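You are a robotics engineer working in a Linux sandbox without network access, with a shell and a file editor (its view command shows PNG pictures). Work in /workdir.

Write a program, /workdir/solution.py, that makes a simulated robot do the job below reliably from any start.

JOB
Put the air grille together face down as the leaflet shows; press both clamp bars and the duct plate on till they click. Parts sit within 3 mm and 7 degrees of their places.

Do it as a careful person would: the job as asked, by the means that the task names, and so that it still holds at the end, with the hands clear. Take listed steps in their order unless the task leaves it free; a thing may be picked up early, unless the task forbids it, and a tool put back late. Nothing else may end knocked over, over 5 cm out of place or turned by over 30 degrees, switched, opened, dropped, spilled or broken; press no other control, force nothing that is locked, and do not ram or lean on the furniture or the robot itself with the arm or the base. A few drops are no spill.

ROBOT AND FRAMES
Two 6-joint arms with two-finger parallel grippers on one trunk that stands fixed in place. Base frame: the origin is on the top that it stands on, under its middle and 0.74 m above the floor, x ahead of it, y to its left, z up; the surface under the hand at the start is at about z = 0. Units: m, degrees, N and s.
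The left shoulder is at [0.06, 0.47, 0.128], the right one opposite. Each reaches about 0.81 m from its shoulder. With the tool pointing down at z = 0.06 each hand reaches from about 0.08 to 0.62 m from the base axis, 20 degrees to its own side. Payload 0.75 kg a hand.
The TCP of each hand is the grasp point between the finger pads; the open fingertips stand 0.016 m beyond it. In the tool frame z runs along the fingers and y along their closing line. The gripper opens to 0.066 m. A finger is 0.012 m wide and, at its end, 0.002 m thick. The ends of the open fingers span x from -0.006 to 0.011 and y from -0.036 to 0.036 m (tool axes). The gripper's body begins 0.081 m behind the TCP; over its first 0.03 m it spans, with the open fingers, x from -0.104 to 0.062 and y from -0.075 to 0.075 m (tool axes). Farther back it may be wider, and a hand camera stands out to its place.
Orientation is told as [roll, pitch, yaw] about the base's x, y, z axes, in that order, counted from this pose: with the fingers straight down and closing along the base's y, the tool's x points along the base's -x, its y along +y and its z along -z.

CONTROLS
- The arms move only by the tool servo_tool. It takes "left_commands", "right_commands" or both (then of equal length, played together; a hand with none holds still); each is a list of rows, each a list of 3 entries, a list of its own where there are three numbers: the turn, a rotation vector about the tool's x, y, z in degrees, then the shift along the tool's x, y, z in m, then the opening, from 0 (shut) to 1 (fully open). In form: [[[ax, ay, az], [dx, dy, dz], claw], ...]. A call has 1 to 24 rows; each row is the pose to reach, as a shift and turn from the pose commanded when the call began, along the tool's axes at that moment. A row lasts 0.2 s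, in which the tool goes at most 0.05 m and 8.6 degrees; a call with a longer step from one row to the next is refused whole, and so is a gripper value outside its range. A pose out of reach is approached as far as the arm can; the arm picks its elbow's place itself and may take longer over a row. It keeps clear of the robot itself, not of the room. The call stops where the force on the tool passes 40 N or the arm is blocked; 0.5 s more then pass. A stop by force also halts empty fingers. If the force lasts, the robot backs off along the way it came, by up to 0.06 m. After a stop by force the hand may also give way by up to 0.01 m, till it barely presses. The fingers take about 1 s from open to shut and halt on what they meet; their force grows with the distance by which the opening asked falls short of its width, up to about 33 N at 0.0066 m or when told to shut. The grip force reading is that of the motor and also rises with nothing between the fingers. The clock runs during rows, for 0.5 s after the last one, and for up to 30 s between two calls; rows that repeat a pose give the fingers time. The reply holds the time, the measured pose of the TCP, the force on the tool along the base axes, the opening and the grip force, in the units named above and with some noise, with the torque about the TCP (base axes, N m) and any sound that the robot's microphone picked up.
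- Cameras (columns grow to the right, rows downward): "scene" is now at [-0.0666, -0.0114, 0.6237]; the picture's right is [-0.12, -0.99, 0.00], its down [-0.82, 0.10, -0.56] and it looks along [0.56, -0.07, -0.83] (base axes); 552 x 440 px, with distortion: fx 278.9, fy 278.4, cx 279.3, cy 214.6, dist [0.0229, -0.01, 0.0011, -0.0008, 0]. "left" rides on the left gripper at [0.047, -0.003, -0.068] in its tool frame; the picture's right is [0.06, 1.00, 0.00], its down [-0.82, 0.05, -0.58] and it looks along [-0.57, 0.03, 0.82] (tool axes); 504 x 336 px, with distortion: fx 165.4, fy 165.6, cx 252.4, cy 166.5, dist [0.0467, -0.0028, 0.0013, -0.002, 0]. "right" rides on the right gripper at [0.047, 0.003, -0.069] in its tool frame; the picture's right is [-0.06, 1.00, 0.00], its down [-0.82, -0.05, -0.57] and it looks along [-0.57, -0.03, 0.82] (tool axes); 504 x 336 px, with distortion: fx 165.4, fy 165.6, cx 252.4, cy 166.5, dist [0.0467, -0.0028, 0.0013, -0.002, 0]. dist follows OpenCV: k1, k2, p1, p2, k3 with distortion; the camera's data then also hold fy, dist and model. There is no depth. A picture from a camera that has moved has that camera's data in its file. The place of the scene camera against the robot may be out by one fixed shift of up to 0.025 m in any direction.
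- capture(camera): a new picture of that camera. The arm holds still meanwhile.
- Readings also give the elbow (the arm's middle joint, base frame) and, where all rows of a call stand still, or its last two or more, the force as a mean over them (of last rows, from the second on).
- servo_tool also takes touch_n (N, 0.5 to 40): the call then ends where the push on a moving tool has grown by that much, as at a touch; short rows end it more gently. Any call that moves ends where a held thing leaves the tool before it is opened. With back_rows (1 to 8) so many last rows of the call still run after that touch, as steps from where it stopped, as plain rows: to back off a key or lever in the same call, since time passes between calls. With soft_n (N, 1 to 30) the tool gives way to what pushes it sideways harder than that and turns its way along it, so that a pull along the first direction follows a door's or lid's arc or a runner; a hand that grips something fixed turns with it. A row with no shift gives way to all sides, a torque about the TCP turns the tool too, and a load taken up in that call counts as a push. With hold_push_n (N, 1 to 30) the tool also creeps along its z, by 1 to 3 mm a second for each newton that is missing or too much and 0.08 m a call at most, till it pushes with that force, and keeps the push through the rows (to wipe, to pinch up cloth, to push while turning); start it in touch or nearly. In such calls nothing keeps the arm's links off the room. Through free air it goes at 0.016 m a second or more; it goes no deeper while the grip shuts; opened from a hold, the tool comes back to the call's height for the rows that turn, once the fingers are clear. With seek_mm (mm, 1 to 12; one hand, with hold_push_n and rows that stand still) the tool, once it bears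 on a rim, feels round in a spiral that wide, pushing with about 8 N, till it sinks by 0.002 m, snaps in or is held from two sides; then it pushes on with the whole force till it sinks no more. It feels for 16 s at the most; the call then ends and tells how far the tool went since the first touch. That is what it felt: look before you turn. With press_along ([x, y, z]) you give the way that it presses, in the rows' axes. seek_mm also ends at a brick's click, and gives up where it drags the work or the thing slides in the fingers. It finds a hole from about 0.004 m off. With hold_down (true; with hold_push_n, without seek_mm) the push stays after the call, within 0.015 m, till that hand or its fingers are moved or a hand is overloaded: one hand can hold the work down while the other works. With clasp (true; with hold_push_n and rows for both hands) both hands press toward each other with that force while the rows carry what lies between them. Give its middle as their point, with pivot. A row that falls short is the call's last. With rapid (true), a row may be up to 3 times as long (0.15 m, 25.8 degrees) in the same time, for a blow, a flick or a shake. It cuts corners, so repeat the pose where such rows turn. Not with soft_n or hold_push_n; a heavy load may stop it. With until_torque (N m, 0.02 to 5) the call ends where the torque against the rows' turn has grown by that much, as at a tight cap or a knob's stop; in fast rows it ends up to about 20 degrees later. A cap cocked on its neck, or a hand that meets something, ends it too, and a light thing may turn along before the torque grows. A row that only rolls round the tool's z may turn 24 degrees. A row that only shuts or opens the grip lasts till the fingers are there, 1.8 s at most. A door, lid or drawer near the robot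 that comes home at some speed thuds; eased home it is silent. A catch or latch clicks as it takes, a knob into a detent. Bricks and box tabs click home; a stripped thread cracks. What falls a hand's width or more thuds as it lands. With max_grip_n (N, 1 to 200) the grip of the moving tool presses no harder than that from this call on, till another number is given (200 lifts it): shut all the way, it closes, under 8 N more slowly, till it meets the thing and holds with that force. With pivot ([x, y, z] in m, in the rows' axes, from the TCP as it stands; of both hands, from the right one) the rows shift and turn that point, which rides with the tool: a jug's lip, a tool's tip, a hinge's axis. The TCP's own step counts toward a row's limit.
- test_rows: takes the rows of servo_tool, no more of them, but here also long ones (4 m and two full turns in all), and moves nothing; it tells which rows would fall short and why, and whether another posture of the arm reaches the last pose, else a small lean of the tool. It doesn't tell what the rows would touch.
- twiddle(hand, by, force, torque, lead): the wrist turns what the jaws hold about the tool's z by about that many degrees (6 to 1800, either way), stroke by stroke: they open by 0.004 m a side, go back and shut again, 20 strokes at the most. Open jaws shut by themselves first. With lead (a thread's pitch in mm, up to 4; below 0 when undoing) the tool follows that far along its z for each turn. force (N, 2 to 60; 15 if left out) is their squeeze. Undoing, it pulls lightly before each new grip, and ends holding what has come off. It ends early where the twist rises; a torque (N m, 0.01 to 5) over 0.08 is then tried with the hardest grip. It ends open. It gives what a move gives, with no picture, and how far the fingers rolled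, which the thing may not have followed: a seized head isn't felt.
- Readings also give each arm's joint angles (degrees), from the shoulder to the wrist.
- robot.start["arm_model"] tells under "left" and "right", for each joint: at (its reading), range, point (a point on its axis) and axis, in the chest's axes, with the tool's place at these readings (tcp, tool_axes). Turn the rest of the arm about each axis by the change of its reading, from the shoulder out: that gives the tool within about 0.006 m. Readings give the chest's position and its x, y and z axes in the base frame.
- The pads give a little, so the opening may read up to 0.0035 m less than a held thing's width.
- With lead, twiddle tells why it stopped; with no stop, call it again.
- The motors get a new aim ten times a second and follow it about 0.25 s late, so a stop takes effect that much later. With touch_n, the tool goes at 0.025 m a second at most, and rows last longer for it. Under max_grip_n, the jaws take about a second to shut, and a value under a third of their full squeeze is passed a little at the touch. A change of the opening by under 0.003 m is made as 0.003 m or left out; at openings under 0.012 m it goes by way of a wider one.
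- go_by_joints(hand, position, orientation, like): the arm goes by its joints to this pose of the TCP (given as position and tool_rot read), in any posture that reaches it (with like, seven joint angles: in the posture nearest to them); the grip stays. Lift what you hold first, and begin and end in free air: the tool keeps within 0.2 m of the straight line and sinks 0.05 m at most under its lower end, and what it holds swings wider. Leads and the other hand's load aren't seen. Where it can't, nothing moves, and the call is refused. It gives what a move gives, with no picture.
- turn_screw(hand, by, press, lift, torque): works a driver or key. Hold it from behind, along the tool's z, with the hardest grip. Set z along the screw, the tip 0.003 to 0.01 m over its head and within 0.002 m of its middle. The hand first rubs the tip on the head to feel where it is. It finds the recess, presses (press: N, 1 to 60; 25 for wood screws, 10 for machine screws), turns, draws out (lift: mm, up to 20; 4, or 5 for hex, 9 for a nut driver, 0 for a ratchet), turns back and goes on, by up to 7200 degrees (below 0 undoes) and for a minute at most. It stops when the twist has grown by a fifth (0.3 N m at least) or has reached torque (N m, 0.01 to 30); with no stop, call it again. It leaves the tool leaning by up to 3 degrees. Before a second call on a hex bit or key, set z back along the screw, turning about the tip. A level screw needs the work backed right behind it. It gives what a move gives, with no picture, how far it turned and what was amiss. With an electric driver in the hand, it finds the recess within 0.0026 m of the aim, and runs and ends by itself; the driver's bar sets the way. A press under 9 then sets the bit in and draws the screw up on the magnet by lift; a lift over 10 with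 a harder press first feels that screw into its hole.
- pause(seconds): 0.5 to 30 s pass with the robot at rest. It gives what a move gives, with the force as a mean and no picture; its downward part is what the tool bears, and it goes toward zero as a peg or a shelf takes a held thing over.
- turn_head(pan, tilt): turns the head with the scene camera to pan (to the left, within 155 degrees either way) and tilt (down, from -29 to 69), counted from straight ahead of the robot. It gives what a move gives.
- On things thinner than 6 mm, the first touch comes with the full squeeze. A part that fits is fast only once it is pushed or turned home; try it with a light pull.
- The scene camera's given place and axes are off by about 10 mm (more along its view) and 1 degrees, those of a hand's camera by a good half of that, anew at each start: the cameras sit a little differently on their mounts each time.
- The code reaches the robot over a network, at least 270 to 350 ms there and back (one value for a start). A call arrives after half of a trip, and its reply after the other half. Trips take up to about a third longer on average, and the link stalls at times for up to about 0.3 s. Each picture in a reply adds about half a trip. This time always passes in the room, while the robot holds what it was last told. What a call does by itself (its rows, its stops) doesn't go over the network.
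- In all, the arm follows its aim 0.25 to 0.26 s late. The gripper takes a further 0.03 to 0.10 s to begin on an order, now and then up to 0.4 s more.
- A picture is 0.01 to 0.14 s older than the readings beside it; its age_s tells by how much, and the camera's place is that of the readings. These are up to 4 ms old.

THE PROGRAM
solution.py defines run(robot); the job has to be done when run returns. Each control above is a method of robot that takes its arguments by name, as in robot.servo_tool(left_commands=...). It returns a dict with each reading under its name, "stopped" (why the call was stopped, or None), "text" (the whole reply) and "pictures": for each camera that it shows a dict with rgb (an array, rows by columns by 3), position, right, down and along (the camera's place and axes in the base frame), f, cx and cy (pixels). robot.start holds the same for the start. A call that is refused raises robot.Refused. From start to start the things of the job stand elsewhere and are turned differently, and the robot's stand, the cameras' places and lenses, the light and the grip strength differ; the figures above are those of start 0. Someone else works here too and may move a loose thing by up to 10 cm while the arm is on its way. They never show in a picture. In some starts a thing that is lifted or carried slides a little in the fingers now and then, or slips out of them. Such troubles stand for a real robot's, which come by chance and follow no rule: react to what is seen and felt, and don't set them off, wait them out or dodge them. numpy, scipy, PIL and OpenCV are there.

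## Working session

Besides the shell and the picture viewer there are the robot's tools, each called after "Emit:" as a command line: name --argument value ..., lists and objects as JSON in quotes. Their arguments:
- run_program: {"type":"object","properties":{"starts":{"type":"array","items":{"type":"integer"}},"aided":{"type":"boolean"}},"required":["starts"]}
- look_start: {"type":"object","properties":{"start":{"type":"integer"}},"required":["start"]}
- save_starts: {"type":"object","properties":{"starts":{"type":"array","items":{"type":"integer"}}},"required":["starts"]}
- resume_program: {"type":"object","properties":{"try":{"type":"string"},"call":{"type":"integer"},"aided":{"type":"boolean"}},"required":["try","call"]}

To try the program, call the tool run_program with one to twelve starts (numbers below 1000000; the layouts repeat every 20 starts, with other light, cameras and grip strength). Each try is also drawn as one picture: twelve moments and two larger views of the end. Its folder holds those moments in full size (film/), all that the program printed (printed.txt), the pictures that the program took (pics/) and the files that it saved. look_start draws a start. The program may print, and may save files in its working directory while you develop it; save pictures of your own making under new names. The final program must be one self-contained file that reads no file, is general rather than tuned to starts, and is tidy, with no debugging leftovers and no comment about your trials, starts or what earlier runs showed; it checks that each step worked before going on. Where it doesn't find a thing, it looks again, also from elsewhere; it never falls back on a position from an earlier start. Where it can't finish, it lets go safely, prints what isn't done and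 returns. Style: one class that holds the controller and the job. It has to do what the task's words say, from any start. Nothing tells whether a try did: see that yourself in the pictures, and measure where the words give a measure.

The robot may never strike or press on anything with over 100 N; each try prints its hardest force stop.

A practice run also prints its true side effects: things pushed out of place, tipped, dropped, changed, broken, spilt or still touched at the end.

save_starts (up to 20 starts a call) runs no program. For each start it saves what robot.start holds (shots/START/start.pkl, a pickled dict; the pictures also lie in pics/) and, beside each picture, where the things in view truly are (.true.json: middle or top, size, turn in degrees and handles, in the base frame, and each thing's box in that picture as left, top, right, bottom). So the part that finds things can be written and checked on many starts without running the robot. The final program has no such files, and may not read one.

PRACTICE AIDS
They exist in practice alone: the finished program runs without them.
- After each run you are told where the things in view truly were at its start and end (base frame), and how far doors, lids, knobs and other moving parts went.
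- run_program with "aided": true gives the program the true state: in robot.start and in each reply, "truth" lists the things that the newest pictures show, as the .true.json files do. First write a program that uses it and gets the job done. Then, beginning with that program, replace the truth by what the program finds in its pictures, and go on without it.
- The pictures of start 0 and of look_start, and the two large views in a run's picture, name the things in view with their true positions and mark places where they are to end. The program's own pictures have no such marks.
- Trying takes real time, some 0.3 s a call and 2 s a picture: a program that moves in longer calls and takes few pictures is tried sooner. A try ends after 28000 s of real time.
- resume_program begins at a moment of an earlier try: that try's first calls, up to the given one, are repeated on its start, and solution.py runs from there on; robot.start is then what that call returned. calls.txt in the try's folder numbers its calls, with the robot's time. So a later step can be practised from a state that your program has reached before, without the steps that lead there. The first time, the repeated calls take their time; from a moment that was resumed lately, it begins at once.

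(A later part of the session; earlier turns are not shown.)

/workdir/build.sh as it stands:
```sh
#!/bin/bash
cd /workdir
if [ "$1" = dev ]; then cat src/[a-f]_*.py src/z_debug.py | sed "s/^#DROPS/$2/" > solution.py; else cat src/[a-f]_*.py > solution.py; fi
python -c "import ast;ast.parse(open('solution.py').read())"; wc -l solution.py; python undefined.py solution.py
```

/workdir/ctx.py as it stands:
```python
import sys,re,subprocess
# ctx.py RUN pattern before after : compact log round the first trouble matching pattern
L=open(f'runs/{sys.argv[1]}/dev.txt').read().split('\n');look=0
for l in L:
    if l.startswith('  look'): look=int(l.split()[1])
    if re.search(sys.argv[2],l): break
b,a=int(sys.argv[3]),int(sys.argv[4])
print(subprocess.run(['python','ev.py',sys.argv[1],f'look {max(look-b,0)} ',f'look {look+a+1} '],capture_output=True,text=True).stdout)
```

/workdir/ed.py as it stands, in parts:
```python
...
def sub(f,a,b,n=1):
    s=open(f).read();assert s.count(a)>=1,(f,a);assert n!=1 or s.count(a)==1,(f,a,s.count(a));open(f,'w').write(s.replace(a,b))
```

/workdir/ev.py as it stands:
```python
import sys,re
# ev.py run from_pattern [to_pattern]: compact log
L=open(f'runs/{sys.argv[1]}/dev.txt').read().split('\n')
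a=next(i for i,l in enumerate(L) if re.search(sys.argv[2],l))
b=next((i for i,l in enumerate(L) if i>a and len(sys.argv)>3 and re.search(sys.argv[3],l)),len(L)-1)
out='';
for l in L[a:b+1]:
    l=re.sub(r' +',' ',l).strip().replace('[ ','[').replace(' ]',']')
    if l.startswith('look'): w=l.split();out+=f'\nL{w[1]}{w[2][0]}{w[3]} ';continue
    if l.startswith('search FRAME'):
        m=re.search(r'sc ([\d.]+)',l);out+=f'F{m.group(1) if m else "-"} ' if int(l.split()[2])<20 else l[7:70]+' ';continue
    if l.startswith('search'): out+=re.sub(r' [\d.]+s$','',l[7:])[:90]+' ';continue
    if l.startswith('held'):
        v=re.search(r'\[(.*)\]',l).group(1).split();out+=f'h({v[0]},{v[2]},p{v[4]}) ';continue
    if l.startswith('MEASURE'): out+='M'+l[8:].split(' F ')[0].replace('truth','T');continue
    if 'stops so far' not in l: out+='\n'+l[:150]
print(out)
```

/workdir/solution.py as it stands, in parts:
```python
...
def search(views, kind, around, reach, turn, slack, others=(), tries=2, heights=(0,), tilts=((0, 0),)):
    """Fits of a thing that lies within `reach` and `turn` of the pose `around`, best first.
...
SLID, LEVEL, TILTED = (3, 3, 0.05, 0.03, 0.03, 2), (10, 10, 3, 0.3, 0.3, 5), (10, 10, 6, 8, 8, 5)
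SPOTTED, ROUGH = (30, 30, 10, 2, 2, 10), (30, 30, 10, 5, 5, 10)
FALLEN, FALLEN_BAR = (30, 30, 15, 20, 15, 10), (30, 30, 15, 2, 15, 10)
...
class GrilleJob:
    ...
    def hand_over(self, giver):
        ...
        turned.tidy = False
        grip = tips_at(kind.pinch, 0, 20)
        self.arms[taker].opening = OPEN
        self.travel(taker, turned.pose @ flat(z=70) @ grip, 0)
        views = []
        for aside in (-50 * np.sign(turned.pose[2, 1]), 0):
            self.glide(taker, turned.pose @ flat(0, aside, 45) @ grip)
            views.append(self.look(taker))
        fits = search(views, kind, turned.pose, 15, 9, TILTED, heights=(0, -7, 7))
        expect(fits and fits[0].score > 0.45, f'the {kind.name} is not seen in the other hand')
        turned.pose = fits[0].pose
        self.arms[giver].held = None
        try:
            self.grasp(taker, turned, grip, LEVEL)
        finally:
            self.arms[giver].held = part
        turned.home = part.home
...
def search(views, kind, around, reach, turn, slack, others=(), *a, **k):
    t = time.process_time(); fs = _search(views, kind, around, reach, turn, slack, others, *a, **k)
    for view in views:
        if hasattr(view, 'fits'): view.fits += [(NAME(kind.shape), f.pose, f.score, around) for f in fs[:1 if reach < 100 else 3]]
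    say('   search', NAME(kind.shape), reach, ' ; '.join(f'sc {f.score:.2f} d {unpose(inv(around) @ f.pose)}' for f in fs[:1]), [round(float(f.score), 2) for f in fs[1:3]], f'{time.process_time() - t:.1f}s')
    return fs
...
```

```bash
cd /workdir && cat ed.py && python - <<'E'
from ed import *
sub(J,"SPOTTED, ROUGH = (30, 30, 10, 2, 2, 10), (30, 30, 10, 5, 5, 10)","PINCHED, SPOTTED, ROUGH = (10, 10, 6, 2, 8, 5), (30, 30, 10, 2, 2, 10), (30, 30, 10, 5, 5, 10)")
sub(J,"fits = search(views, kind, turned.pose, 15, 9, TILTED, heights=(0, -7, 7))","fits = search(views, kind, turned.pose, 15, 9, PINCHED, heights=(0, -7, 7))")
E
./build.sh dev; grep -n "DROPS" solution.py | head
```

```text
J='src/f_job.py';C='src/c_parts.py';V='src/d_vision.py';A='src/e_arm.py';Z='src/z_debug.py';G='src/a_geom.py';B='src/b_shape.py'
def sub(f,a,b,n=1):
    s=open(f).read();assert s.count(a)>=1,(f,a);assert n!=1 or s.count(a)==1,(f,a,s.count(a));open(f,'w').write(s.replace(a,b))
1569 solution.py
undefined []
no attr [] unused methods [] unused globals [] long []
1456:DROPS = {}; MODE = ''
1543:        if DROPS.get(len(s.fitted)):
1544:            DROPS[len(s.fitted)] -= 1; s.drop(hand, seat); raise RuntimeError('dropped on purpose')
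```

Emit:
run_program --starts '[210,211,212,213,214,215,216,217,218,219,221]' --aided true

```text
start 210: the program ran to its end; ended at 1106 s after 479 calls; force stops 0; side effects: none; picture: runs/030_start210/film.png
truly, at the start (base frame, m): grille frame middle [0.289, -0.035, 0.022], turned -94.0 degrees; grille slat middle [0.175, 0.22, 0.019], turned -90.0 degrees; grille slat middle [0.203, 0.22, 0.019], turned -90.0 degrees; grille slat middle [0.231, 0.22, 0.019], turned -90.0 degrees; grille slat middle [0.259, 0.22, 0.019], turned -90.0 degrees; grille slat middle [0.287, 0.22, 0.019], turned -90.0 degrees; grille slat middle [0.315, 0.22, 0.019], turned -90.0 degrees; grille slat middle [0.343, 0.22, 0.019], turned -90.0 degrees; filter cassette middle [0.18, -0.299, 0.021], turned 139.0 degrees; draught shutter middle [0.475, 0.28, 0.028], turned -14.0 degrees; clamp bar middle [0.375, 0.176, 0.014], turned 179.0 degrees; clamp bar middle [0.452, 0.121, 0.014], turned -14.0 degrees; duct plate middle [0.434, -0.285, 0.032], turned -91.0 degrees; grille slat board middle [0.33, 0.22, 0.009], turned -90.0 degrees; grille filter board middle [0.338, -0.284, 0.005], turned -91.0 degrees; air grille leaflet middle [0.628, -0.043, 0.133], turned -91.0 degrees
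truly, at the end (base frame, m): grille frame middle [0.292, -0.039, 0.022], turned -95.0 degrees; draught shutter middle [0.292, -0.039, 0.079], turned -95.0 degrees; duct plate middle [0.292, -0.039, 0.059], turned -95.0 degrees; grille filter board middle [0.338, -0.284, 0.005], turned -91.0 degrees; grille slat board middle [0.33, 0.22, 0.009], turned -90.0 degrees
the slat did not go in
the slat did not go in
the duct plate is not where it was
The grille is assembled.

start 211: the program ran to its end; ended at 812 s after 373 calls; force stops 0; side effects: none; picture: runs/030_start211/film.png
truly, at the start (base frame, m): grille frame middle [0.33, 0.011, 0.022], turned -92.0 degrees; grille slat middle [0.22, 0.27, 0.019], turned -90.0 degrees; grille slat middle [0.248, 0.27, 0.019], turned -90.0 degrees; grille slat middle [0.276, 0.27, 0.019], turned -90.0 degrees; grille slat middle [0.304, 0.269, 0.019], turned -90.0 degrees; grille slat middle [0.332, 0.269, 0.019], turned -90.0 degrees; grille slat middle [0.36, 0.269, 0.019], turned -90.0 degrees; grille slat middle [0.388, 0.269, 0.019], turned -90.0 degrees; filter cassette middle [0.222, -0.303, 0.021], turned -97.0 degrees; draught shutter middle [0.564, 0.34, 0.026], turned -174.0 degrees; clamp bar middle [0.422, 0.269, 0.014], turned 0.0 degrees; clamp bar middle [0.454, 0.269, 0.014], turned 0.0 degrees; duct plate middle [0.487, -0.274, 0.032], turned -90.0 degrees; grille filter board middle [0.392, -0.274, 0.005], turned -90.0 degrees; grille slat board middle [0.375, 0.269, 0.009], turned -90.0 degrees; air grille leaflet middle [0.679, -0.03, 0.133], turned -90.0 degrees
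truly, at the end (base frame, m): grille frame middle [0.337, 0.01, 0.022], turned -91.0 degrees; draught shutter middle [0.338, 0.012, 0.079], turned 90.0 degrees; duct plate middle [0.337, 0.01, 0.059], turned -90.0 degrees; grille slat board middle [0.374, 0.269, 0.009], turned -90.0 degrees; grille filter board middle [0.392, -0.274, 0.005], turned -90.0 degrees
The grille is assembled.

start 212: the program ran to its end; ended at 842 s after 384 calls; force stops 0; side effects: none; picture: runs/030_start212/film.png
truly, at the start (base frame, m): grille frame middle [0.314, -0.014, 0.022], turned -84.0 degrees; grille slat middle [0.221, 0.246, 0.019], turned -93.0 degrees; grille slat middle [0.249, 0.244, 0.019], turned -93.0 degrees; grille slat middle [0.277, 0.243, 0.019], turned -93.0 degrees; grille slat middle [0.305, 0.242, 0.019], turned -93.0 degrees; grille slat middle [0.333, 0.24, 0.019], turned -93.0 degrees; grille slat middle [0.361, 0.239, 0.019], turned -93.0 degrees; grille slat middle [0.389, 0.238, 0.019], turned -93.0 degrees; filter cassette middle [0.223, -0.299, 0.021], turned -108.0 degrees; draught shutter middle [0.548, 0.252, 0.028], turned 160.0 degrees; clamp bar middle [0.423, 0.256, 0.014], turned -7.0 degrees; clamp bar middle [0.454, 0.235, 0.014], turned -3.0 degrees; duct plate middle [0.446, -0.363, 0.032], turned -86.0 degrees; grille slat board middle [0.376, 0.238, 0.009], turned -93.0 degrees; grille filter board middle [0.39, -0.275, 0.005], turned -90.0 degrees; air grille leaflet middle [0.676, -0.03, 0.133], turned -90.0 degrees
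truly, at the end (base frame, m): grille frame middle [0.318, -0.022, 0.022], turned -84.0 degrees; draught shutter middle [0.318, -0.024, 0.079], turned 96.0 degrees; duct plate middle [0.318, -0.022, 0.059], turned -84.0 degrees; grille filter board middle [0.39, -0.275, 0.005], turned -90.0 degrees; grille slat board middle [0.375, 0.238, 0.009], turned -93.0 degrees
The grille is assembled.

start 213: the program ran to its end; ended at 807 s after 359 calls; force stops 0; side effects: none; picture: runs/030_start213/film.png
truly, at the start (base frame, m): grille frame middle [0.305, 0.013, 0.022], turned 84.0 degrees; grille slat middle [0.225, 0.27, 0.019], turned -90.0 degrees; grille slat middle [0.253, 0.27, 0.019], turned -90.0 degrees; grille slat middle [0.281, 0.27, 0.019], turned -90.0 degrees; grille slat middle [0.309, 0.27, 0.019], turned -90.0 degrees; grille slat middle [0.337, 0.27, 0.019], turned -90.0 degrees; grille slat middle [0.365, 0.27, 0.019], turned -90.0 degrees; grille slat middle [0.393, 0.27, 0.019], turned -90.0 degrees; filter cassette middle [0.23, -0.31, 0.021], turned -150.0 degrees; draught shutter middle [0.541, 0.338, 0.028], turned -169.0 degrees; clamp bar middle [0.427, 0.27, 0.014], turned 0.0 degrees; clamp bar middle [0.459, 0.27, 0.014], turned 0.0 degrees; duct plate middle [0.48, -0.336, 0.032], turned 172.0 degrees; grille slat board middle [0.38, 0.27, 0.009], turned -90.0 degrees; grille filter board middle [0.386, -0.237, 0.005], turned -91.0 degrees; air grille leaflet middle [0.675, 0.004, 0.133], turned -91.0 degrees
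truly, at the end (base frame, m): grille frame middle [0.309, 0.01, 0.022], turned 83.0 degrees; draught shutter middle [0.309, 0.011, 0.079], turned 84.0 degrees; duct plate middle [0.309, 0.01, 0.059], turned 173.0 degrees; grille slat board middle [0.38, 0.27, 0.009], turned -90.0 degrees; grille filter board middle [0.386, -0.237, 0.005], turned -91.0 degrees
The grille is assembled.

start 214: the program ran to its end; ended at 955 s after 423 calls; force stops 0; side effects: none; picture: runs/030_start214/film.png
truly, at the start (base frame, m): grille frame middle [0.321, 0.007, 0.022], turned -176.0 degrees; grille slat middle [0.225, 0.27, 0.019], turned -90.0 degrees; grille slat middle [0.253, 0.27, 0.019], turned -90.0 degrees; grille slat middle [0.281, 0.27, 0.019], turned -90.0 degrees; grille slat middle [0.309, 0.27, 0.019], turned -90.0 degrees; grille slat middle [0.337, 0.27, 0.019], turned -90.0 degrees; grille slat middle [0.365, 0.27, 0.019], turned -90.0 degrees; grille slat middle [0.393, 0.27, 0.019], turned -90.0 degrees; filter cassette middle [0.29, -0.225, 0.021], turned -90.0 degrees; draught shutter middle [0.525, 0.361, 0.028], turned 21.0 degrees; clamp bar middle [0.427, 0.27, 0.014], turned 0.0 degrees; clamp bar middle [0.456, 0.257, 0.014], turned 0.0 degrees; duct plate middle [0.485, -0.225, 0.032], turned -90.0 degrees; grille slat board middle [0.38, 0.27, 0.009], turned -90.0 degrees; grille filter board middle [0.39, -0.225, 0.005], turned -90.0 degrees; air grille leaflet middle [0.676, 0.02, 0.133], turned -90.0 degrees
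truly, at the end (base frame, m): grille frame middle [0.324, 0.006, 0.022], turned -176.0 degrees; draught shutter middle [0.324, 0.005, 0.079], turned 4.0 degrees; duct plate middle [0.324, 0.006, 0.059], turned -86.0 degrees; grille slat board middle [0.381, 0.27, 0.009], turned -90.0 degrees; grille filter board middle [0.39, -0.225, 0.005], turned -90.0 degrees
the filter cassette is not where it was
The grille is assembled.

start 215: the program ran to its end; ended at 936 s after 422 calls; force stops 0; side effects: none; picture: runs/030_start215/film.png
truly, at the start (base frame, m): grille frame middle [0.34, 0.02, 0.022], turned -90.0 degrees; grille slat middle [0.22, 0.27, 0.019], turned -90.0 degrees; grille slat middle [0.248, 0.27, 0.019], turned -90.0 degrees; grille slat middle [0.276, 0.27, 0.019], turned -90.0 degrees; grille slat middle [0.304, 0.27, 0.019], turned -90.0 degrees; grille slat middle [0.332, 0.27, 0.019], turned -90.0 degrees; grille slat middle [0.36, 0.27, 0.019], turned -90.0 degrees; grille slat middle [0.388, 0.27, 0.019], turned -90.0 degrees; filter cassette middle [0.224, -0.291, 0.021], turned -37.0 degrees; draught shutter middle [0.568, 0.308, 0.026], turned -179.0 degrees; clamp bar middle [0.422, 0.27, 0.014], turned 0.0 degrees; clamp bar middle [0.454, 0.27, 0.014], turned 0.0 degrees; duct plate middle [0.514, -0.322, 0.03], turned -5.0 degrees; grille filter board middle [0.39, -0.225, 0.005], turned -90.0 degrees; grille slat board middle [0.375, 0.27, 0.009], turned -90.0 degrees; air grille leaflet middle [0.676, 0.02, 0.133], turned -90.0 degrees
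truly, at the end (base frame, m): grille frame middle [0.345, 0.014, 0.022], turned -90.0 degrees; draught shutter middle [0.345, 0.015, 0.079], turned 91.0 degrees; duct plate middle [0.345, 0.014, 0.059], turned -180.0 degrees; grille slat board middle [0.375, 0.27, 0.009], turned -90.0 degrees; grille filter board middle [0.39, -0.225, 0.005], turned -90.0 degrees
The grille is assembled.

start 216: the program ran to its end; ended at 870 s after 381 calls; force stops 0; side effects: none; picture: runs/030_start216/film.png
truly, at the start (base frame, m): grille frame middle [0.327, 0.02, 0.022], turned -94.0 degrees; grille slat middle [0.218, 0.277, 0.019], turned -85.0 degrees; grille slat middle [0.246, 0.279, 0.019], turned -85.0 degrees; grille slat middle [0.274, 0.281, 0.019], turned -85.0 degrees; grille slat middle [0.302, 0.284, 0.019], turned -85.0 degrees; grille slat middle [0.33, 0.286, 0.019], turned -85.0 degrees; grille slat middle [0.358, 0.288, 0.019], turned -85.0 degrees; grille slat middle [0.386, 0.291, 0.019], turned -85.0 degrees; filter cassette middle [0.221, -0.286, 0.021], turned 147.0 degrees; draught shutter middle [0.539, 0.388, 0.027], turned 1.0 degrees; clamp bar middle [0.419, 0.293, 0.014], turned 5.0 degrees; clamp bar middle [0.451, 0.296, 0.014], turned 5.0 degrees; duct plate middle [0.485, -0.225, 0.032], turned -90.0 degrees; grille slat board middle [0.373, 0.29, 0.009], turned -85.0 degrees; grille filter board middle [0.39, -0.225, 0.005], turned -90.0 degrees; air grille leaflet middle [0.676, 0.02, 0.133], turned -90.0 degrees
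truly, at the end (base frame, m): grille frame middle [0.335, 0.018, 0.022], turned -94.0 degrees; draught shutter middle [0.335, 0.019, 0.079], turned -94.0 degrees; duct plate middle [0.335, 0.018, 0.059], turned -94.0 degrees; grille slat board middle [0.373, 0.292, 0.009], turned -86.0 degrees; grille filter board middle [0.39, -0.225, 0.005], turned -90.0 degrees
stopped in row 6 (left hand): the held thing left the tool; the comman
The grille is assembled.

start 217: the program ran to its end; ended at 748 s after 347 calls; force stops 0; side effects: none; picture: runs/030_start217/film.png
truly, at the start (base frame, m): grille frame middle [0.336, 0.116, 0.022], turned -82.0 degrees; grille slat middle [0.218, 0.37, 0.019], turned -88.0 degrees; grille slat middle [0.246, 0.371, 0.019], turned -88.0 degrees; grille slat middle [0.274, 0.372, 0.019], turned -88.0 degrees; grille slat middle [0.302, 0.373, 0.019], turned -88.0 degrees; grille slat middle [0.33, 0.374, 0.019], turned -88.0 degrees; grille slat middle [0.358, 0.375, 0.019], turned -88.0 degrees; grille slat middle [0.386, 0.376, 0.019], turned -88.0 degrees; filter cassette middle [0.221, -0.214, 0.021], turned 90.0 degrees; draught shutter middle [0.51, 0.38, 0.028], turned -88.0 degrees; clamp bar middle [0.42, 0.377, 0.014], turned 2.0 degrees; clamp bar middle [0.452, 0.378, 0.014], turned 2.0 degrees; duct plate middle [0.485, -0.147, 0.032], turned -90.0 degrees; grille slat board middle [0.373, 0.375, 0.009], turned -88.0 degrees; grille filter board middle [0.39, -0.147, 0.005], turned -90.0 degrees
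truly, at the end (base frame, m): grille frame middle [0.336, 0.117, 0.022], turned -81.0 degrees; draught shutter middle [0.335, 0.118, 0.079], turned -80.0 degrees; duct plate middle [0.336, 0.117, 0.059], turned -81.0 degrees; grille slat board middle [0.374, 0.375, 0.009], turned -88.0 degrees; grille filter board middle [0.39, -0.147, 0.005], turned -90.0 degrees
The grille is assembled.

start 218: the program ran to its end; ended at 877 s after 396 calls; force stops 0; side effects: none; picture: runs/030_start218/film.png
truly, at the start (base frame, m): grille frame middle [0.329, -0.045, 0.022], turned -98.0 degrees; grille slat middle [0.225, 0.22, 0.019], turned -90.0 degrees; grille slat middle [0.253, 0.22, 0.019], turned -90.0 degrees; grille slat middle [0.281, 0.22, 0.019], turned -90.0 degrees; grille slat middle [0.309, 0.22, 0.019], turned -90.0 degrees; grille slat middle [0.337, 0.22, 0.019], turned -90.0 degrees; grille slat middle [0.365, 0.22, 0.019], turned -90.0 degrees; grille slat middle [0.393, 0.22, 0.019], turned -90.0 degrees; filter cassette middle [0.292, -0.297, 0.021], turned -90.0 degrees; draught shutter middle [0.524, 0.186, 0.028], turned -5.0 degrees; clamp bar middle [0.427, 0.22, 0.014], turned 0.0 degrees; clamp bar middle [0.459, 0.22, 0.014], turned 0.0 degrees; duct plate middle [0.487, -0.297, 0.032], turned -90.0 degrees; grille slat board middle [0.38, 0.22, 0.009], turned -90.0 degrees; grille filter board middle [0.392, -0.297, 0.005], turned -90.0 degrees; air grille leaflet middle [0.677, -0.051, 0.133], turned -90.0 degrees
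truly, at the end (base frame, m): grille frame middle [0.337, -0.051, 0.022], turned -99.0 degrees; draught shutter middle [0.338, -0.05, 0.079], turned -98.0 degrees; duct plate middle [0.337, -0.051, 0.059], turned -99.0 degrees; grille filter board middle [0.392, -0.297, 0.005], turned -90.0 degrees; grille slat board middle [0.381, 0.22, 0.009], turned -90.0 degrees
stopped in row 5 (right hand): the held thing left the tool; the comma
The grille is assembled.

start 219: the program ran to its end; ended at 833 s after 382 calls; force stops 0; side effects: none; picture: runs/030_start219/film.png
truly, at the start (base frame, m): grille frame middle [0.376, 0.025, 0.022], turned 174.0 degrees; grille slat middle [0.223, 0.3, 0.019], turned -89.0 degrees; grille slat middle [0.251, 0.301, 0.019], turned -89.0 degrees; grille slat middle [0.279, 0.301, 0.019], turned -89.0 degrees; grille slat middle [0.307, 0.301, 0.019], turned -89.0 degrees; grille slat middle [0.335, 0.302, 0.019], turned -89.0 degrees; grille slat middle [0.363, 0.302, 0.019], turned -89.0 degrees; grille slat middle [0.391, 0.303, 0.019], turned -89.0 degrees; filter cassette middle [0.233, -0.239, 0.021], turned 114.0 degrees; draught shutter middle [0.515, 0.305, 0.028], turned -89.0 degrees; clamp bar middle [0.425, 0.303, 0.014], turned 1.0 degrees; clamp bar middle [0.457, 0.304, 0.014], turned 1.0 degrees; duct plate middle [0.49, -0.316, 0.032], turned -110.0 degrees; grille slat board middle [0.378, 0.303, 0.009], turned -89.0 degrees; grille filter board middle [0.39, -0.225, 0.005], turned -90.0 degrees; air grille leaflet middle [0.676, 0.02, 0.133], turned -90.0 degrees
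truly, at the end (base frame, m): grille frame middle [0.381, 0.021, 0.022], turned 174.0 degrees; draught shutter middle [0.38, 0.022, 0.079], turned -6.0 degrees; duct plate middle [0.381, 0.021, 0.059], turned -96.0 degrees; grille slat board middle [0.379, 0.302, 0.009], turned -89.0 degrees; grille filter board middle [0.39, -0.225, 0.005], turned -90.0 degrees
The grille is assembled.

start 221: the program ran to its end; ended at 1097 s after 507 calls; force stops 0; side effects: none; picture: runs/030_start221/film.png
truly, at the start (base frame, m): grille frame middle [0.37, 0.02, 0.022], turned 2.0 degrees; grille slat middle [0.219, 0.288, 0.019], turned -95.0 degrees; grille slat middle [0.247, 0.285, 0.019], turned -95.0 degrees; grille slat middle [0.275, 0.283, 0.019], turned -95.0 degrees; grille slat middle [0.303, 0.28, 0.019], turned -95.0 degrees; grille slat middle [0.331, 0.278, 0.019], turned -95.0 degrees; grille slat middle [0.359, 0.276, 0.019], turned -95.0 degrees; grille slat middle [0.387, 0.273, 0.019], turned -95.0 degrees; filter cassette middle [0.25, -0.293, 0.021], turned -179.0 degrees; draught shutter middle [0.523, 0.301, 0.028], turned 2.0 degrees; clamp bar middle [0.42, 0.27, 0.014], turned -5.0 degrees; clamp bar middle [0.468, 0.136, 0.005], turned -95.0 degrees; duct plate middle [0.485, -0.225, 0.032], turned -90.0 degrees; grille filter board middle [0.39, -0.225, 0.005], turned -90.0 degrees; grille slat board middle [0.374, 0.274, 0.009], turned -95.0 degrees; air grille leaflet middle [0.676, 0.02, 0.133], turned -90.0 degrees
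truly, at the end (base frame, m): grille frame middle [0.383, 0.004, 0.022], turned 5.0 degrees; draught shutter middle [0.384, 0.004, 0.079], turned 4.0 degrees; duct plate middle [0.383, 0.004, 0.059], turned -175.0 degrees; grille slat board middle [0.373, 0.274, 0.009], turned -95.0 degrees; grille filter board middle [0.39, -0.225, 0.005], turned -90.0 degrees
The grille is assembled.
```

```bash
cd /workdir && python chk.py 030; cat chk.py | head -60
```

```text
030_start210 slat7 1.3/0/0 bar2 0.7/0/0 cas1 1.0/0/0 pl1 0.0/0/0 sh1 0.5/0/0 snaps 3 pops 0 thud 0 hunts 3 troubles 3 ['END 12 calls 479 time 1105.7 rss 471']
030_start211 slat7 1.3/0/0 bar2 0.9/0/0 cas1 1.0/0/0 pl1 0.0/1/0 sh1 2.3/1/0 snaps 3 pops 0 thud 0 hunts 0 troubles 0 ['END 12 calls 373 time 811.6 rss 387']
030_start212 slat7 0.8/0/0 bar2 0.8/0/0 cas1 0.0/0/0 pl1 0.0/0/0 sh1 2.1/0/0 snaps 3 pops 0 thud 0 hunts 0 troubles 0 ['END 12 calls 384 time 842.0 rss 386']
030_start213 slat7 1.4/0/0 bar2 0.4/0/0 cas1 1.4/0/0 pl1 0.0/0/0 sh1 1.1/1/0 snaps 3 pops 0 thud 0 hunts 0 troubles 0 ['END 12 calls 359 time 806.4 rss 380']
030_start214 slat7 1.4/0/0 bar2 0.5/0/0 cas1 1.0/0/0 pl1 0.0/0/0 sh1 1.1/0/0 snaps 3 pops 0 thud 0 hunts 1 troubles 1 ['END 12 calls 423 time 954.7 rss 397']
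030_start215 slat7 1.4/1/0 bar2 1.0/0/0 cas1 0.0/1/0 pl1 0.0/0/0 sh1 1.1/1/0 snaps 3 pops 0 thud 0 hunts 0 troubles 0 ['END 12 calls 422 time 935.8 rss 398']
030_start216 slat7 1.0/0/0 bar2 0.5/0/0 cas1 1.4/0/0 pl1 0.0/0/0 sh1 1.1/0/0 snaps 3 pops 0 thud 0 hunts 1 troubles 1 ['END 12 calls 381 time 870.3 rss 386']
030_start217 slat7 1.3/0/0 bar2 1.0/0/0 cas1 1.4/0/0 pl1 0.0/0/0 sh1 1.5/1/0 snaps 3 pops 0 thud 0 hunts 0 troubles 0 ['END 12 calls 347 time 747.4 rss 391']
030_start218 slat7 1.6/1/0 bar2 0.6/0/0 cas1 1.0/0/0 pl1 0.0/0/0 sh1 1.5/1/0 snaps 3 pops 0 thud 0 hunts 1 troubles 1 ['END 12 calls 396 time 877.0 rss 403']
030_start219 slat7 1.3/0/0 bar2 0.8/0/0 cas1 1.0/0/0 pl1 0.0/0/0 sh1 1.5/0/0 snaps 3 pops 0 thud 0 hunts 0 troubles 0 ['END 12 calls 382 time 832.5 rss 384']
030_start221 slat7 1.7/1/0 bar2 0.9/0/0 cas1 1.0/1/0 pl1 0.0/0/0 sh1 1.1/1/0 snaps 3 pops 0 thud 0 hunts 0 troubles 0 ['END 12 calls 507 time 1096.4 rss 395']
from dev import *
import re,os
exec(open('src/f_job.py').read())
# chk.py RUNPREFIX: last true pose of every part against the frame
def T_of(t): return flat(*np.array(t['centre'][:2])*1000,t['centre'][2]*1000-t['size'][2]*500,t['yaw']+90*('bar' in t['name']))
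for d in sorted(glob.glob(f'runs/{sys.argv[1]}*'),key=lambda d:int(d.split('start')[1])):
    r=os.path.basename(d);S=loadrun(r);last={}
    for sh in S:
        tr=sh['truth'] or []
        F=[t for t in tr if t['name']=='grille frame']
        if not F or sh['frame'] is None: continue
        F=T_of(F[0]);F=F@flat(yaw=180*round((yaw_of(sh['frame'])-yaw_of(F))/180))
        for i,(n,seat) in enumerate(sh['fitted']+[(None,None)]):
            if n is None:
                if i>=len(STEPS) or sh['held']: continue
                k,seat=STEPS[i]
            else: k=globals()[n]
            for t in tr:
                if t['name'].endswith(k.name):
                    u=unpose(inv(F@seat)@T_of(t));u[5]=wrap(u[5],k.period)
                    if norm(u[:2])<9: last[i]=(u,t['tilt'])
    out=[]
    for name,ids in (('slat',range(7)),('bar',(7,8)),('cas',(9,)),('pl',(10,)),('sh',(11,))):
        U=[np.r_[norm(last[i][0][:3]),abs(last[i][0][5]),min(last[i][1],abs(180-last[i][1]))] for i in ids if i in last]
        out.append(f"{name}{len(U)} "+('%.1f/%.0f/%.0f'%tuple(np.max(U,0)) if U else '-'))
    txt=open(d+'/dev.txt').read()
    print(r,' '.join(out),'snaps',txt.count('snap'),'pops',txt.count('pop'),'thud',txt.count('thud'),'hunts',txt.count('HUNT'),'troubles',txt.count('TROUBLE')-1,re.findall(r'END.*',txt))
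```

```bash
cd /workdir && python ctx.py 030_start210 "TROUBLE" 14 6 | cut -c1-200 | head -110
```

```text
L32l#103 F0.74 h(-0.5,0.2,p0.3) M[-12. -0.8 59.4 -0.2 0.4 0.1] T [-13. -1.1 58.] yaw 1 tilt 0
L33l#105 F0.64 h(-0.,0.,p-0.) M[1.1 -0.1 43.5 0.1 0.2 0.] T [0.1 -1. 42.] yaw 1 tilt 0
L34l#108 F0.64 h(0.,0.,p-0.) M[0.7 0. 43.8 -0. -0.2 -0.1] T [0. 0. 42.] yaw 0 tilt 0
L35l#110 F0.62 h(-0.,0.,p0.) M[1.3 1.1 30.3 0.2 -0.1 -0.2] T [0. 0. 29.] yaw 0 tilt 1
L36l#116 F0.54 h(-0.,0.2,p0.2) M[-0.9 0.1 1.5 0.2 0.4 0.2] T [-1. -0.1 0.] yaw 0 tilt 0
grip left 9 -> 9.6 #117 0.1
L37l#120 F0.74 SLAT 1 sc 0.91 d [-1.3 0.2 0.1 -0.1 -0.5 -0.1] [] 
CHECK slat [-1.3 0.2 0.1 -0.1 -0.5 -0.1] truth [-1. -0.1 0.] yaw 0 tilt 0 True
L38l#122 SLAT 12 sc 0.85 d [-0.8 0.5 -2. -0. 0.2 -0.1] [] 
PLAN left SLAT 4 lean 10 at [287.9 217.2 7. 0. 0. 89.9] tidy True
L39l#124 SLAT 6 sc 0.79 d [0.6 0.1 1.3 0. 0. 0.1] [] 
grip left 0 -> 1.8 #126 33.1
L40l#129 F0.81 h(3.9,-5.1,p-9.) M[-9.6 0.3 53.6 -0. -9.1 -0.1] T [-13.8 -0.1 45.] yaw 0 tilt 4
L41l#135 F0.69 h(-0.1,0.3,p0.5) M[-0.9 -0.1 43.4 -0.1 0.4 0.1] T [-3.7 -0.3 36.] yaw 0 tilt 6
L42l#137 F0.63 h(-0.6,2.3,p3.7) M[0.7 0.5 36. 0.3 4.2 0.2] T [-2.7 -0.2 28.] yaw 1 tilt 9
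L43l#144 F0.63 h(0.1,-0.5,p-0.8) M[1. 0.6 42.8 0.1 -0.9 -0.1] T [-0.7 0. 35.] yaw 0 tilt 4
L44l#147 F0.62 h(0.,0.,p-0.) M[-0.1 -0.6 43.5 -0.2 -0.1 -0.1] T [-1.7 -1.1 36.] yaw 0 tilt 5
L45l#149 F0.64 h(0.,-0.,p0.) M[1. 1.7 32. 0.3 -0.7 -0.2] T [0.2 1.1 25.] yaw 0 tilt 5
L46l#152 F0.60 h(1.2,-3.2,p-5.2) M[-0.4 -0.8 8.1 -0.2 -3.8 0.1] T [-0.7 -1. 0.] yaw 0 tilt 3
TROUBLE the slat did not go in
>> free_hands [] {'let_go': False} #152
>> find_frame [] {} #155
L47r#158 FRAME 120 sc 0.76 d [-0.9 -0.4 0.9 -0. -0.2 -0.] [0.49, 0.48] 5 
L48l#161 F0.76 h(3.9,-2.3,p-4.2) M[-7. 2.4 57.1 -0.1 -5.1 -0.3] T [-11. 2.1 49.] yaw 0 tilt 0
L49l#166 F0.66 h(0.,0.,p-0.) M[-0.3 0.2 44. 0.3 0.2 0.] T [-3.7 -0.3 36.] yaw 0 tilt 5
L50l#168 F0.66 h(-0.8,2.9,p4.7) M[-0.2 -0.1 36. -0.1 5.1 -0.3] T [-3.7 -0.3 28.] yaw 0 tilt 9
L51l#174 F0.65 h(0.,0.,p0.) M[0.2 -0.8 42.9 -0.4 -0.8 0.1] T [-1.7 -1.1 35.] yaw 0 tilt 4
L52l#176 F0.63 h(-0.5,1.7,p2.8) M[-0.7 -0.6 36. -0.1 3. -0.] T [-1.7 -1.1 29.] yaw 0 tilt 8
L53l#179 
```

```bash
cd /workdir && python ctx.py 030_start214 "TROUBLE" 8 10 | cut -c1-200 | head -50; cat u3.py | head -40
```

```text
L70l#279 BAR 20 sc 0.83 d [-13.5 13.6 -2.7 -0.1 -0. -1.] [0.64] 
PLAN left BAR 8 lean 10 at [429.5 270.2 6.3 -0. -0. -90.] tidy True
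L71l#281 BAR 6 sc 0.72 d [1.1 -0.3 -0.2 0. -0.1 0.3] [] 
grip left 0 -> 10.6 #283 32.9
L72l#286 F0.74 h(0.3,0.3,p-0.5) M[11.4 0.4 39.3 -0.1 -0.6 -0.] T [9.5 0.5 41.] yaw 0 tilt 1
L73l#292 F0.68 h(0.,0.,p0.) M[-0. -0.2 23.2 -0.1 -0.3 0.1] T [-1.6 -0.8 24.] yaw 0 tilt 2
L74l#294 F0.67 h(0.,0.,p0.) M[0.3 -1. 13.6 0.1 0.6 -0.1] T [-1.6 -0.8 15.] yaw 0 tilt 2
L75l#296 F0.65 h(-0.,0.,p0.) M[1.2 0.1 -0.4 0.1 0. 0.] T [0.4 0.2 2.] yaw -1 tilt 1
grip left 20 -> 19.8 #297 0.1
grip left 0 -> 10.6 #301 33.0
#305 servo_tool !! ['heard: snap'] {'hold_push_n': 22}
pressed [2.4 -3.7 -1.1] [-3.2, 3.8, 4.0]
grip left 20 -> 19.8 #307 0.2
L76l#311 F0.75 BAR 1 sc 0.82 d [0. 0.6 0. -0.2 -0.1 -0.3] [] 
CHECK clamp bar [0. 0.6 0. -0.2 -0.1 -0.3] truth [-0.5 0.2 0.] yaw 0 tilt 0 True
L77r#314 CASSETTE 20 sc 0.77 d [-3.3 3. -0.6 -0.1 0.1 0.7] [] 
PLAN right CASSETTE 9 lean 0 at [293.1 -223.3 8.4 -0.1 0.1 -1.1] tidy True
L78r#316 CASSETTE 6 sc 0.28 d [-2. -4.9 0.3 0.2 0.4 0.1] [0.24] 
TROUBLE the filter cassette is not where it was
>> free_hands [] {'let_go': False} #316
>> find_frame [] {} #319
L79l#322 FRAME 120 sc 0.77 d [1.3 0.4 0.6 -0.2 0.3 -0.1] [0.62, 0.57] 7. 
L80r#325 
L81r#327 
L82r#329 F0.50 CASSETTE 120 sc 0.54 d [-0.6 -31.1 7.8 0.7 -0.1 -0.1] [0.39, 0.34] 
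>> HUNT True CASSETTE [291.9 -254.5 19.8] yaw -1 tilt 1 truth [288. -255. 21.] yaw -90.0 tilt 0
L83r#331 CASSETTE 20 sc 0.75 d [-0.6 0.4 0.5 -1. 0.4 0.4] [] 
PLAN right CASSETTE 9 lean 0 at [291.3 -254. 8.4 -0.3 0.3 -0.8] tidy False
L84r#333 CASSETTE 6 sc 0.78 d [-0. 0.3 0.2 0.2 -0. 0.1] [] 
grip right 0 -> 20.5 #335 32.6
L85l#338 F0.69 
L86l#340 F0.66 CASSETTE 15 sc 0.63 d [0.7 -2.5 1.1 -0.3 0.9 1.4] [] M[0.3 -3.9 26.1 -0.6 1.1 1.5] T [0.8 -3.1 26.] yaw 2 tilt 1
L87l#344 F0.67 CASSETTE 15 sc 0.64 d [0.5 -0.5 -0.8 0.1 -0.1 0.] [] M[0.6 -0.3 16.3 0.1 0. 0.] T [0. 0. 17.] yaw -0 tilt 1
L88l#347 F0.68 CASSETTE 15 sc 0.75 d [0.9 -1.4 -0.3 -0.3 0.4 0.] [] M[0.7 -2.5 -0.4 -0.4 0.4 -0.] T [-0.1 -1. 1.] yaw -0 tilt 0
grip right 36 -> 35.7 #348 0.1
L89r#351 

from dev import *
ims=[]
for r,ids in eval(sys.argv[1]):
    S=loadrun(r)
    for i in ids: ims.append(show(viewof(S[i]),[] if 'raw' in sys.argv else fitsof(S[i]),s=float(sys.argv[3]),gamma=.8,crop=eval(sys.argv[4]),text=f'{r} {i}'))
stack(ims,'v/a.png',int(sys.argv[2]))
```

```bash
cd /workdir && sed -n '/^L52l/,/^L66/p' runs/030_start210/dev.txt | cut -c1-200; echo ......; grep -n "duct plate is not" -B8 -A16 runs/030_start210/dev.txt | cut -c1-200
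```

```text
......
415-   search FRAME 9 sc 0.72 d [ 1.   1.7  0.1 -0.3  0.1 -0.1] [0.35] 1.7s
416-   search CASSETTE 1 sc 0.72 d [ 0.  -0.1 -0.6 -0.1  0.5 -0.2] [] 0.3s
417-   CHECK filter cassette [ 0.  -0.1 -0.6 -0.1  0.5 -0.2] truth [-1.  -0.1  0. ] yaw 0 tilt 0 True
418-  look 110 right #405 t=885.1 real=1046
419-   search PLATE 20 sc 0.78 d [-12.9   6.6   0.3   0.6   0.2  -0.3] [] 0.5s
420-PLAN right PLATE 10 lean 0 at [ 433.7 -288.3    9.3    0.6    0.2   -0.9] tidy True
421-  look 111 right #407 t=889.0 real=1049
422-   search PLATE 6 sc 0.16 d [-0.8  1.3 -0.8  0.7  0.4 -3.8] [] 0.3s
423:TROUBLE the duct plate is not where it was
424->> free_hands [] {'let_go': False} #407
425->> find_frame [] {} #410
426-  look 112 right #412 t=897.5 real=1053
427-   search FRAME 120 sc 0.61 d [ 0.2 -0.9  1.1  0.3 -0.7  0.2] [0.36, 0.36] 20.0s
428-  look 113 right #415 t=925.4 real=1087
429-  look 114 right #417 t=929.3 real=1089
430-  look 115 right #419 t=933.0 real=1091
431-   search FRAME 9 sc 0.69 d [ 0.4  0.2 -0.6 -0.4  0.8  0.1] [] 3.1s
432-   search PLATE 120 sc 0.68 d [-61.    5.9   9.3   0.8   0.4  -4. ] [0.25] 35.8s
433->> HUNT True PLATE [ 373.  -281.8   32.3] yaw -5 tilt 1 truth [ 373. -278.   32.] yaw -95.0 tilt 0
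434-  look 116 right #421 t=966.3 real=1141
435-   search PLATE 20 sc 0.79 d [-0.5  0.4  0.5 -0.1  0.1  0.2] [] 0.6s
436-PLAN right PLATE 10 lean 0 at [ 372.4 -281.     9.8    0.7    0.5   -4.7] tidy False
437-  look 117 right #423 t=969.9 real=1144
438-   search PLATE 6 sc 0.75 d [ 0.2  0.2 -0.2 -0.   0.   0. ] [] 0.4s
439-  grip right 0 -> 2.9 #427 33.0
```

```bash
cd /workdir && python u3.py "[('030_start210',[40,41,42,46,48,49])]" 3 1.3 None
```

```text
(no output)
```

View /workdir/v/a.png

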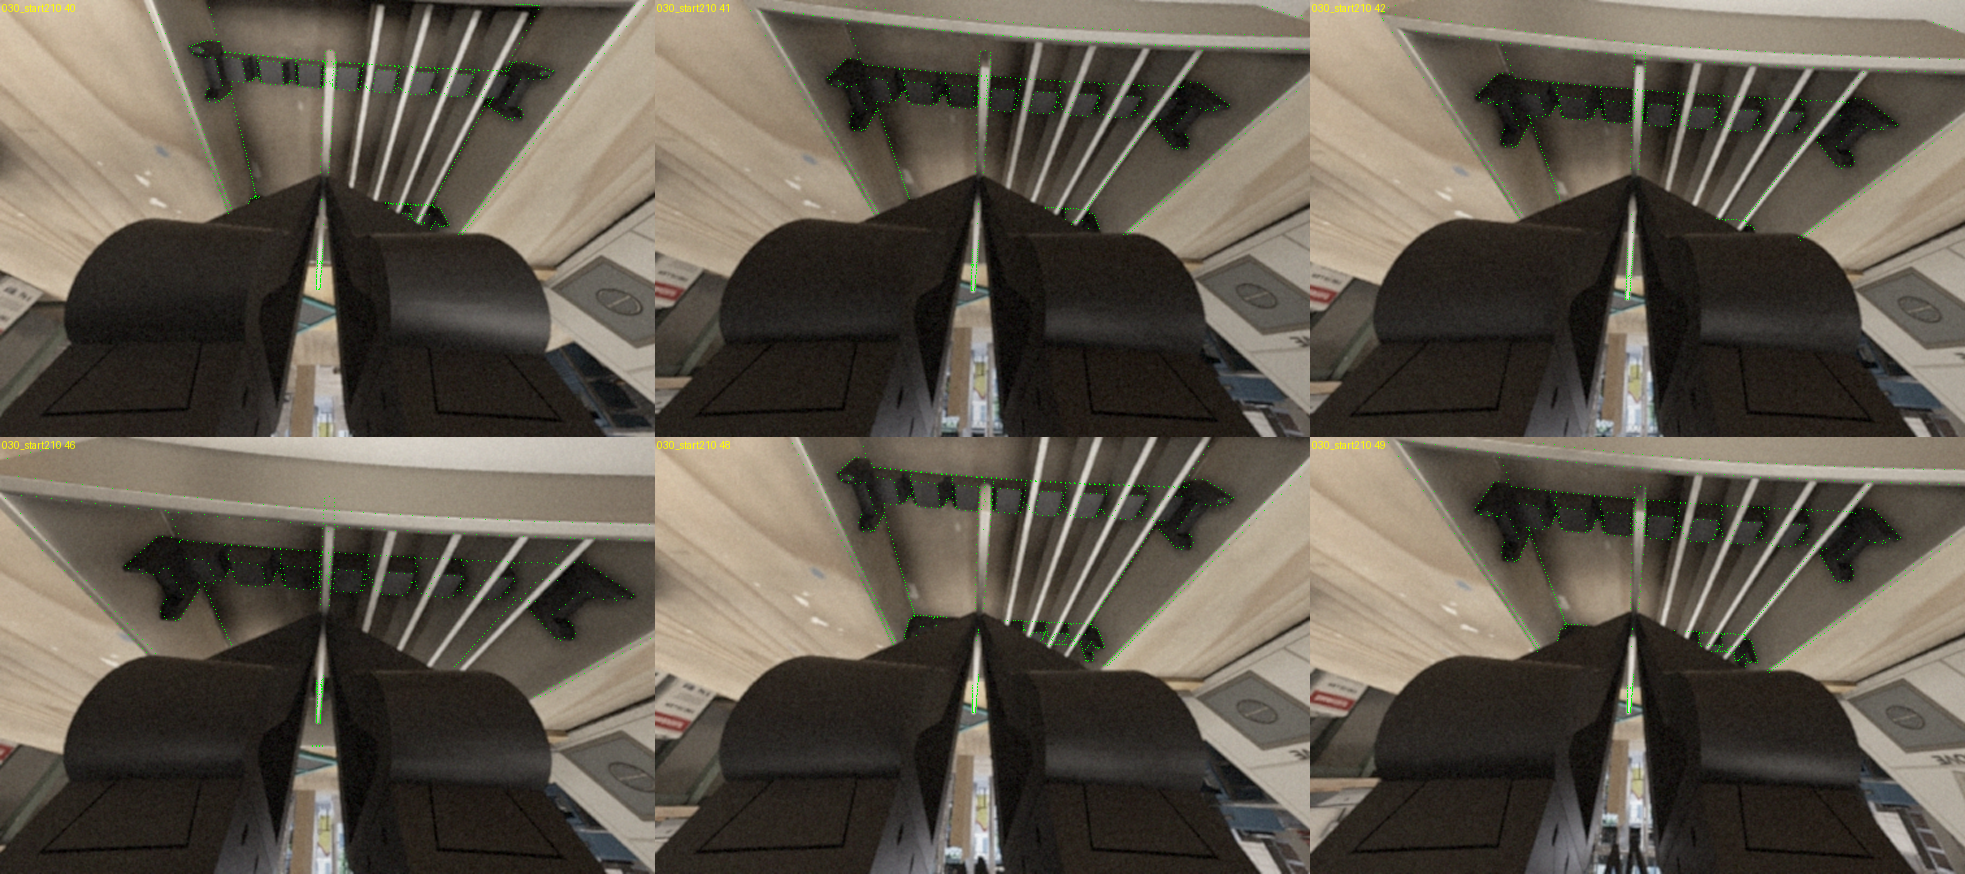

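```bash
cd /workdir && python ctx.py 030_start210 "did not go in" 3 16 | cut -c1-200 | tail -40
```

```text
L43l#144 F0.63 h(0.1,-0.5,p-0.8) M[1. 0.6 42.8 0.1 -0.9 -0.1] T [-0.7 0. 35.] yaw 0 tilt 4
L44l#147 F0.62 h(0.,0.,p-0.) M[-0.1 -0.6 43.5 -0.2 -0.1 -0.1] T [-1.7 -1.1 36.] yaw 0 tilt 5
L45l#149 F0.64 h(0.,-0.,p0.) M[1. 1.7 32. 0.3 -0.7 -0.2] T [0.2 1.1 25.] yaw 0 tilt 5
L46l#152 F0.60 h(1.2,-3.2,p-5.2) M[-0.4 -0.8 8.1 -0.2 -3.8 0.1] T [-0.7 -1. 0.] yaw 0 tilt 3
TROUBLE the slat did not go in
>> free_hands [] {'let_go': False} #152
>> find_frame [] {} #155
L47r#158 FRAME 120 sc 0.76 d [-0.9 -0.4 0.9 -0. -0.2 -0.] [0.49, 0.48] 5 
L48l#161 F0.76 h(3.9,-2.3,p-4.2) M[-7. 2.4 57.1 -0.1 -5.1 -0.3] T [-11. 2.1 49.] yaw 0 tilt 0
L49l#166 F0.66 h(0.,0.,p-0.) M[-0.3 0.2 44. 0.3 0.2 0.] T [-3.7 -0.3 36.] yaw 0 tilt 5
L50l#168 F0.66 h(-0.8,2.9,p4.7) M[-0.2 -0.1 36. -0.1 5.1 -0.3] T [-3.7 -0.3 28.] yaw 0 tilt 9
L51l#174 F0.65 h(0.,0.,p0.) M[0.2 -0.8 42.9 -0.4 -0.8 0.1] T [-1.7 -1.1 35.] yaw 0 tilt 4
L52l#176 F0.63 h(-0.5,1.7,p2.8) M[-0.7 -0.6 36. -0.1 3. -0.] T [-1.7 -1.1 29.] yaw 0 tilt 8
L53l#179 F0.67 h(-0.1,0.3,p0.5) M[0.3 0.6 42.7 0.1 -0.2 -0.3] T [1.2 0.2 35.] yaw 0 tilt 5
L54l#181 F0.63 h(0.,0.,p-0.) M[0. 0.3 34. 0. 0.5 -0.1] T [0.2 0.1 26.] yaw 0 tilt 5
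L55l#186 F0.58 h(0.9,-2.6,p-4.2) M[-1.3 -0.4 8.8 -0. -3.4 0.2] T [-0.7 0. 1.] yaw 0 tilt 2
TROUBLE the slat did not go in
>> free_hands [] {'let_go': True} #186
>> put_back ['left'] {} #189
grip left 9 -> 9.8 #197 0.1
>> find_frame [] {} #198
L56r#201 FRAME 120 sc 0.76 d [-0.8 0.2 0.8 0. -0.2 0.2] [0.51, 0.48] 5.7 
L57l#204 
L58l#206 
L59l#208 F0.51 SLAT 120 sc 0.71 d [1.9 -2.4 17.9 -10.4 0.3 0.2] [0.54, 0.52] FLAT_SLAT 120 sc 0.34 d [-4.3 -4.7 23.5 5.7 1.6 -0.4] [0.3, 0.29] 
>> HUNT True SLAT [294.5 214.4 27.7] yaw 91 tilt 10 truth [292. 216. 27.] yaw -89.0 tilt 0
L60l#210 SLAT 20 sc 0.83 d [-0.6 0.4 -1.2 -0. -0. -0.1] [0.68] 
PLAN left SLAT 4 lean 10 at [296.2 213.8 16.6 -8.4 -7.9 90.3] tidy False
L61l#212 SLAT 6 sc 0.82 d [0.3 -0.2 -0.5 -0. 0. 0.1] [] 
grip left 0 -> 1.8 #216 32.4
L62l#219 F0.76 h(-0.3,0.3,p0.5) M[-11.9 1.1 56.6 0.2 -0.1 -0.5] T [-10.9 1.1 57.] yaw 0 tilt 1
L63l#223 
```

```bash
cd /workdir && ls v | head -50; ls runs | head -30; ls runs/00[1-5]*/pics | head -60
```

```text
a.png
b.png
c.png
h2.pkl
s1.png
s18.png
s2.png
s4.png
s8.png
scenes0.png
scenes1.png
scenes2.png
scenes3.png
002_start17
003_start0
004_start0
005_start0
006_start0
007_start0
008_start1
008_start18
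008_start2
008_start4
008_start8
009_start1
009_start8
010_start2
011_start2
012_start2
013_start2
014_start2
014_start3
014_start9
015_start0
015_start1
015_start10
015_start17
015_start18
015_start3
015_start7
015_start9
016_start1
016_start10
runs/002_start17/pics:
000_left.json
000_left.png
000_right.json
000_right.png
000_scene.json
000_scene.png

runs/003_start0/pics:
000_left.json
000_left.png
000_right.json
000_right.png
000_scene.json
000_scene.png
003_scene.json
003_scene.png
005_right.json
005_right.png
007_right.json
007_right.png
010_right.json
010_right.png
012_right.json
012_right.png
015_right.json
015_right.png
017_right.json
017_right.png
020_right.json
020_right.png
022_right.json
022_right.png
024_right.json
024_right.png

runs/004_start0/pics:
000_left.json
000_left.png
000_right.json
000_right.png
000_scene.json
000_scene.png
005_right.json
005_right.png
007_right.json
007_right.png
009_right.json
009_right.png
012_right.json
012_right.png
014_right.json
014_right.png
016_right.json
016_right.png
022_left.json
022_left.png
024_left.json
024_left.png
026_left.json
```

```bash
cd /workdir && python - <<'E'
import glob,cv2,numpy as np
fs=sorted(glob.glob('runs/003_start0/pics/*right.png'))[1:]+sorted(glob.glob('runs/004_start0/pics/*right.png'))[1:]+sorted(glob.glob('runs/004_start0/pics/*left.png'))[1:]
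ims=[]
for f in fs[:20]:
    im=cv2.resize(cv2.imread(f),(378,252));cv2.putText(im,f[5:8]+' '+f.split('/')[-1],(3,14),0,.5,(0,255,255),1);ims.append(im)
while len(ims)%5: ims.append(np.zeros_like(ims[0]))
cv2.imwrite('v/a.png',np.vstack([np.hstack(ims[i:i+5]) for i in range(0,len(ims),5)]))
E
```

```text
(no output)
```

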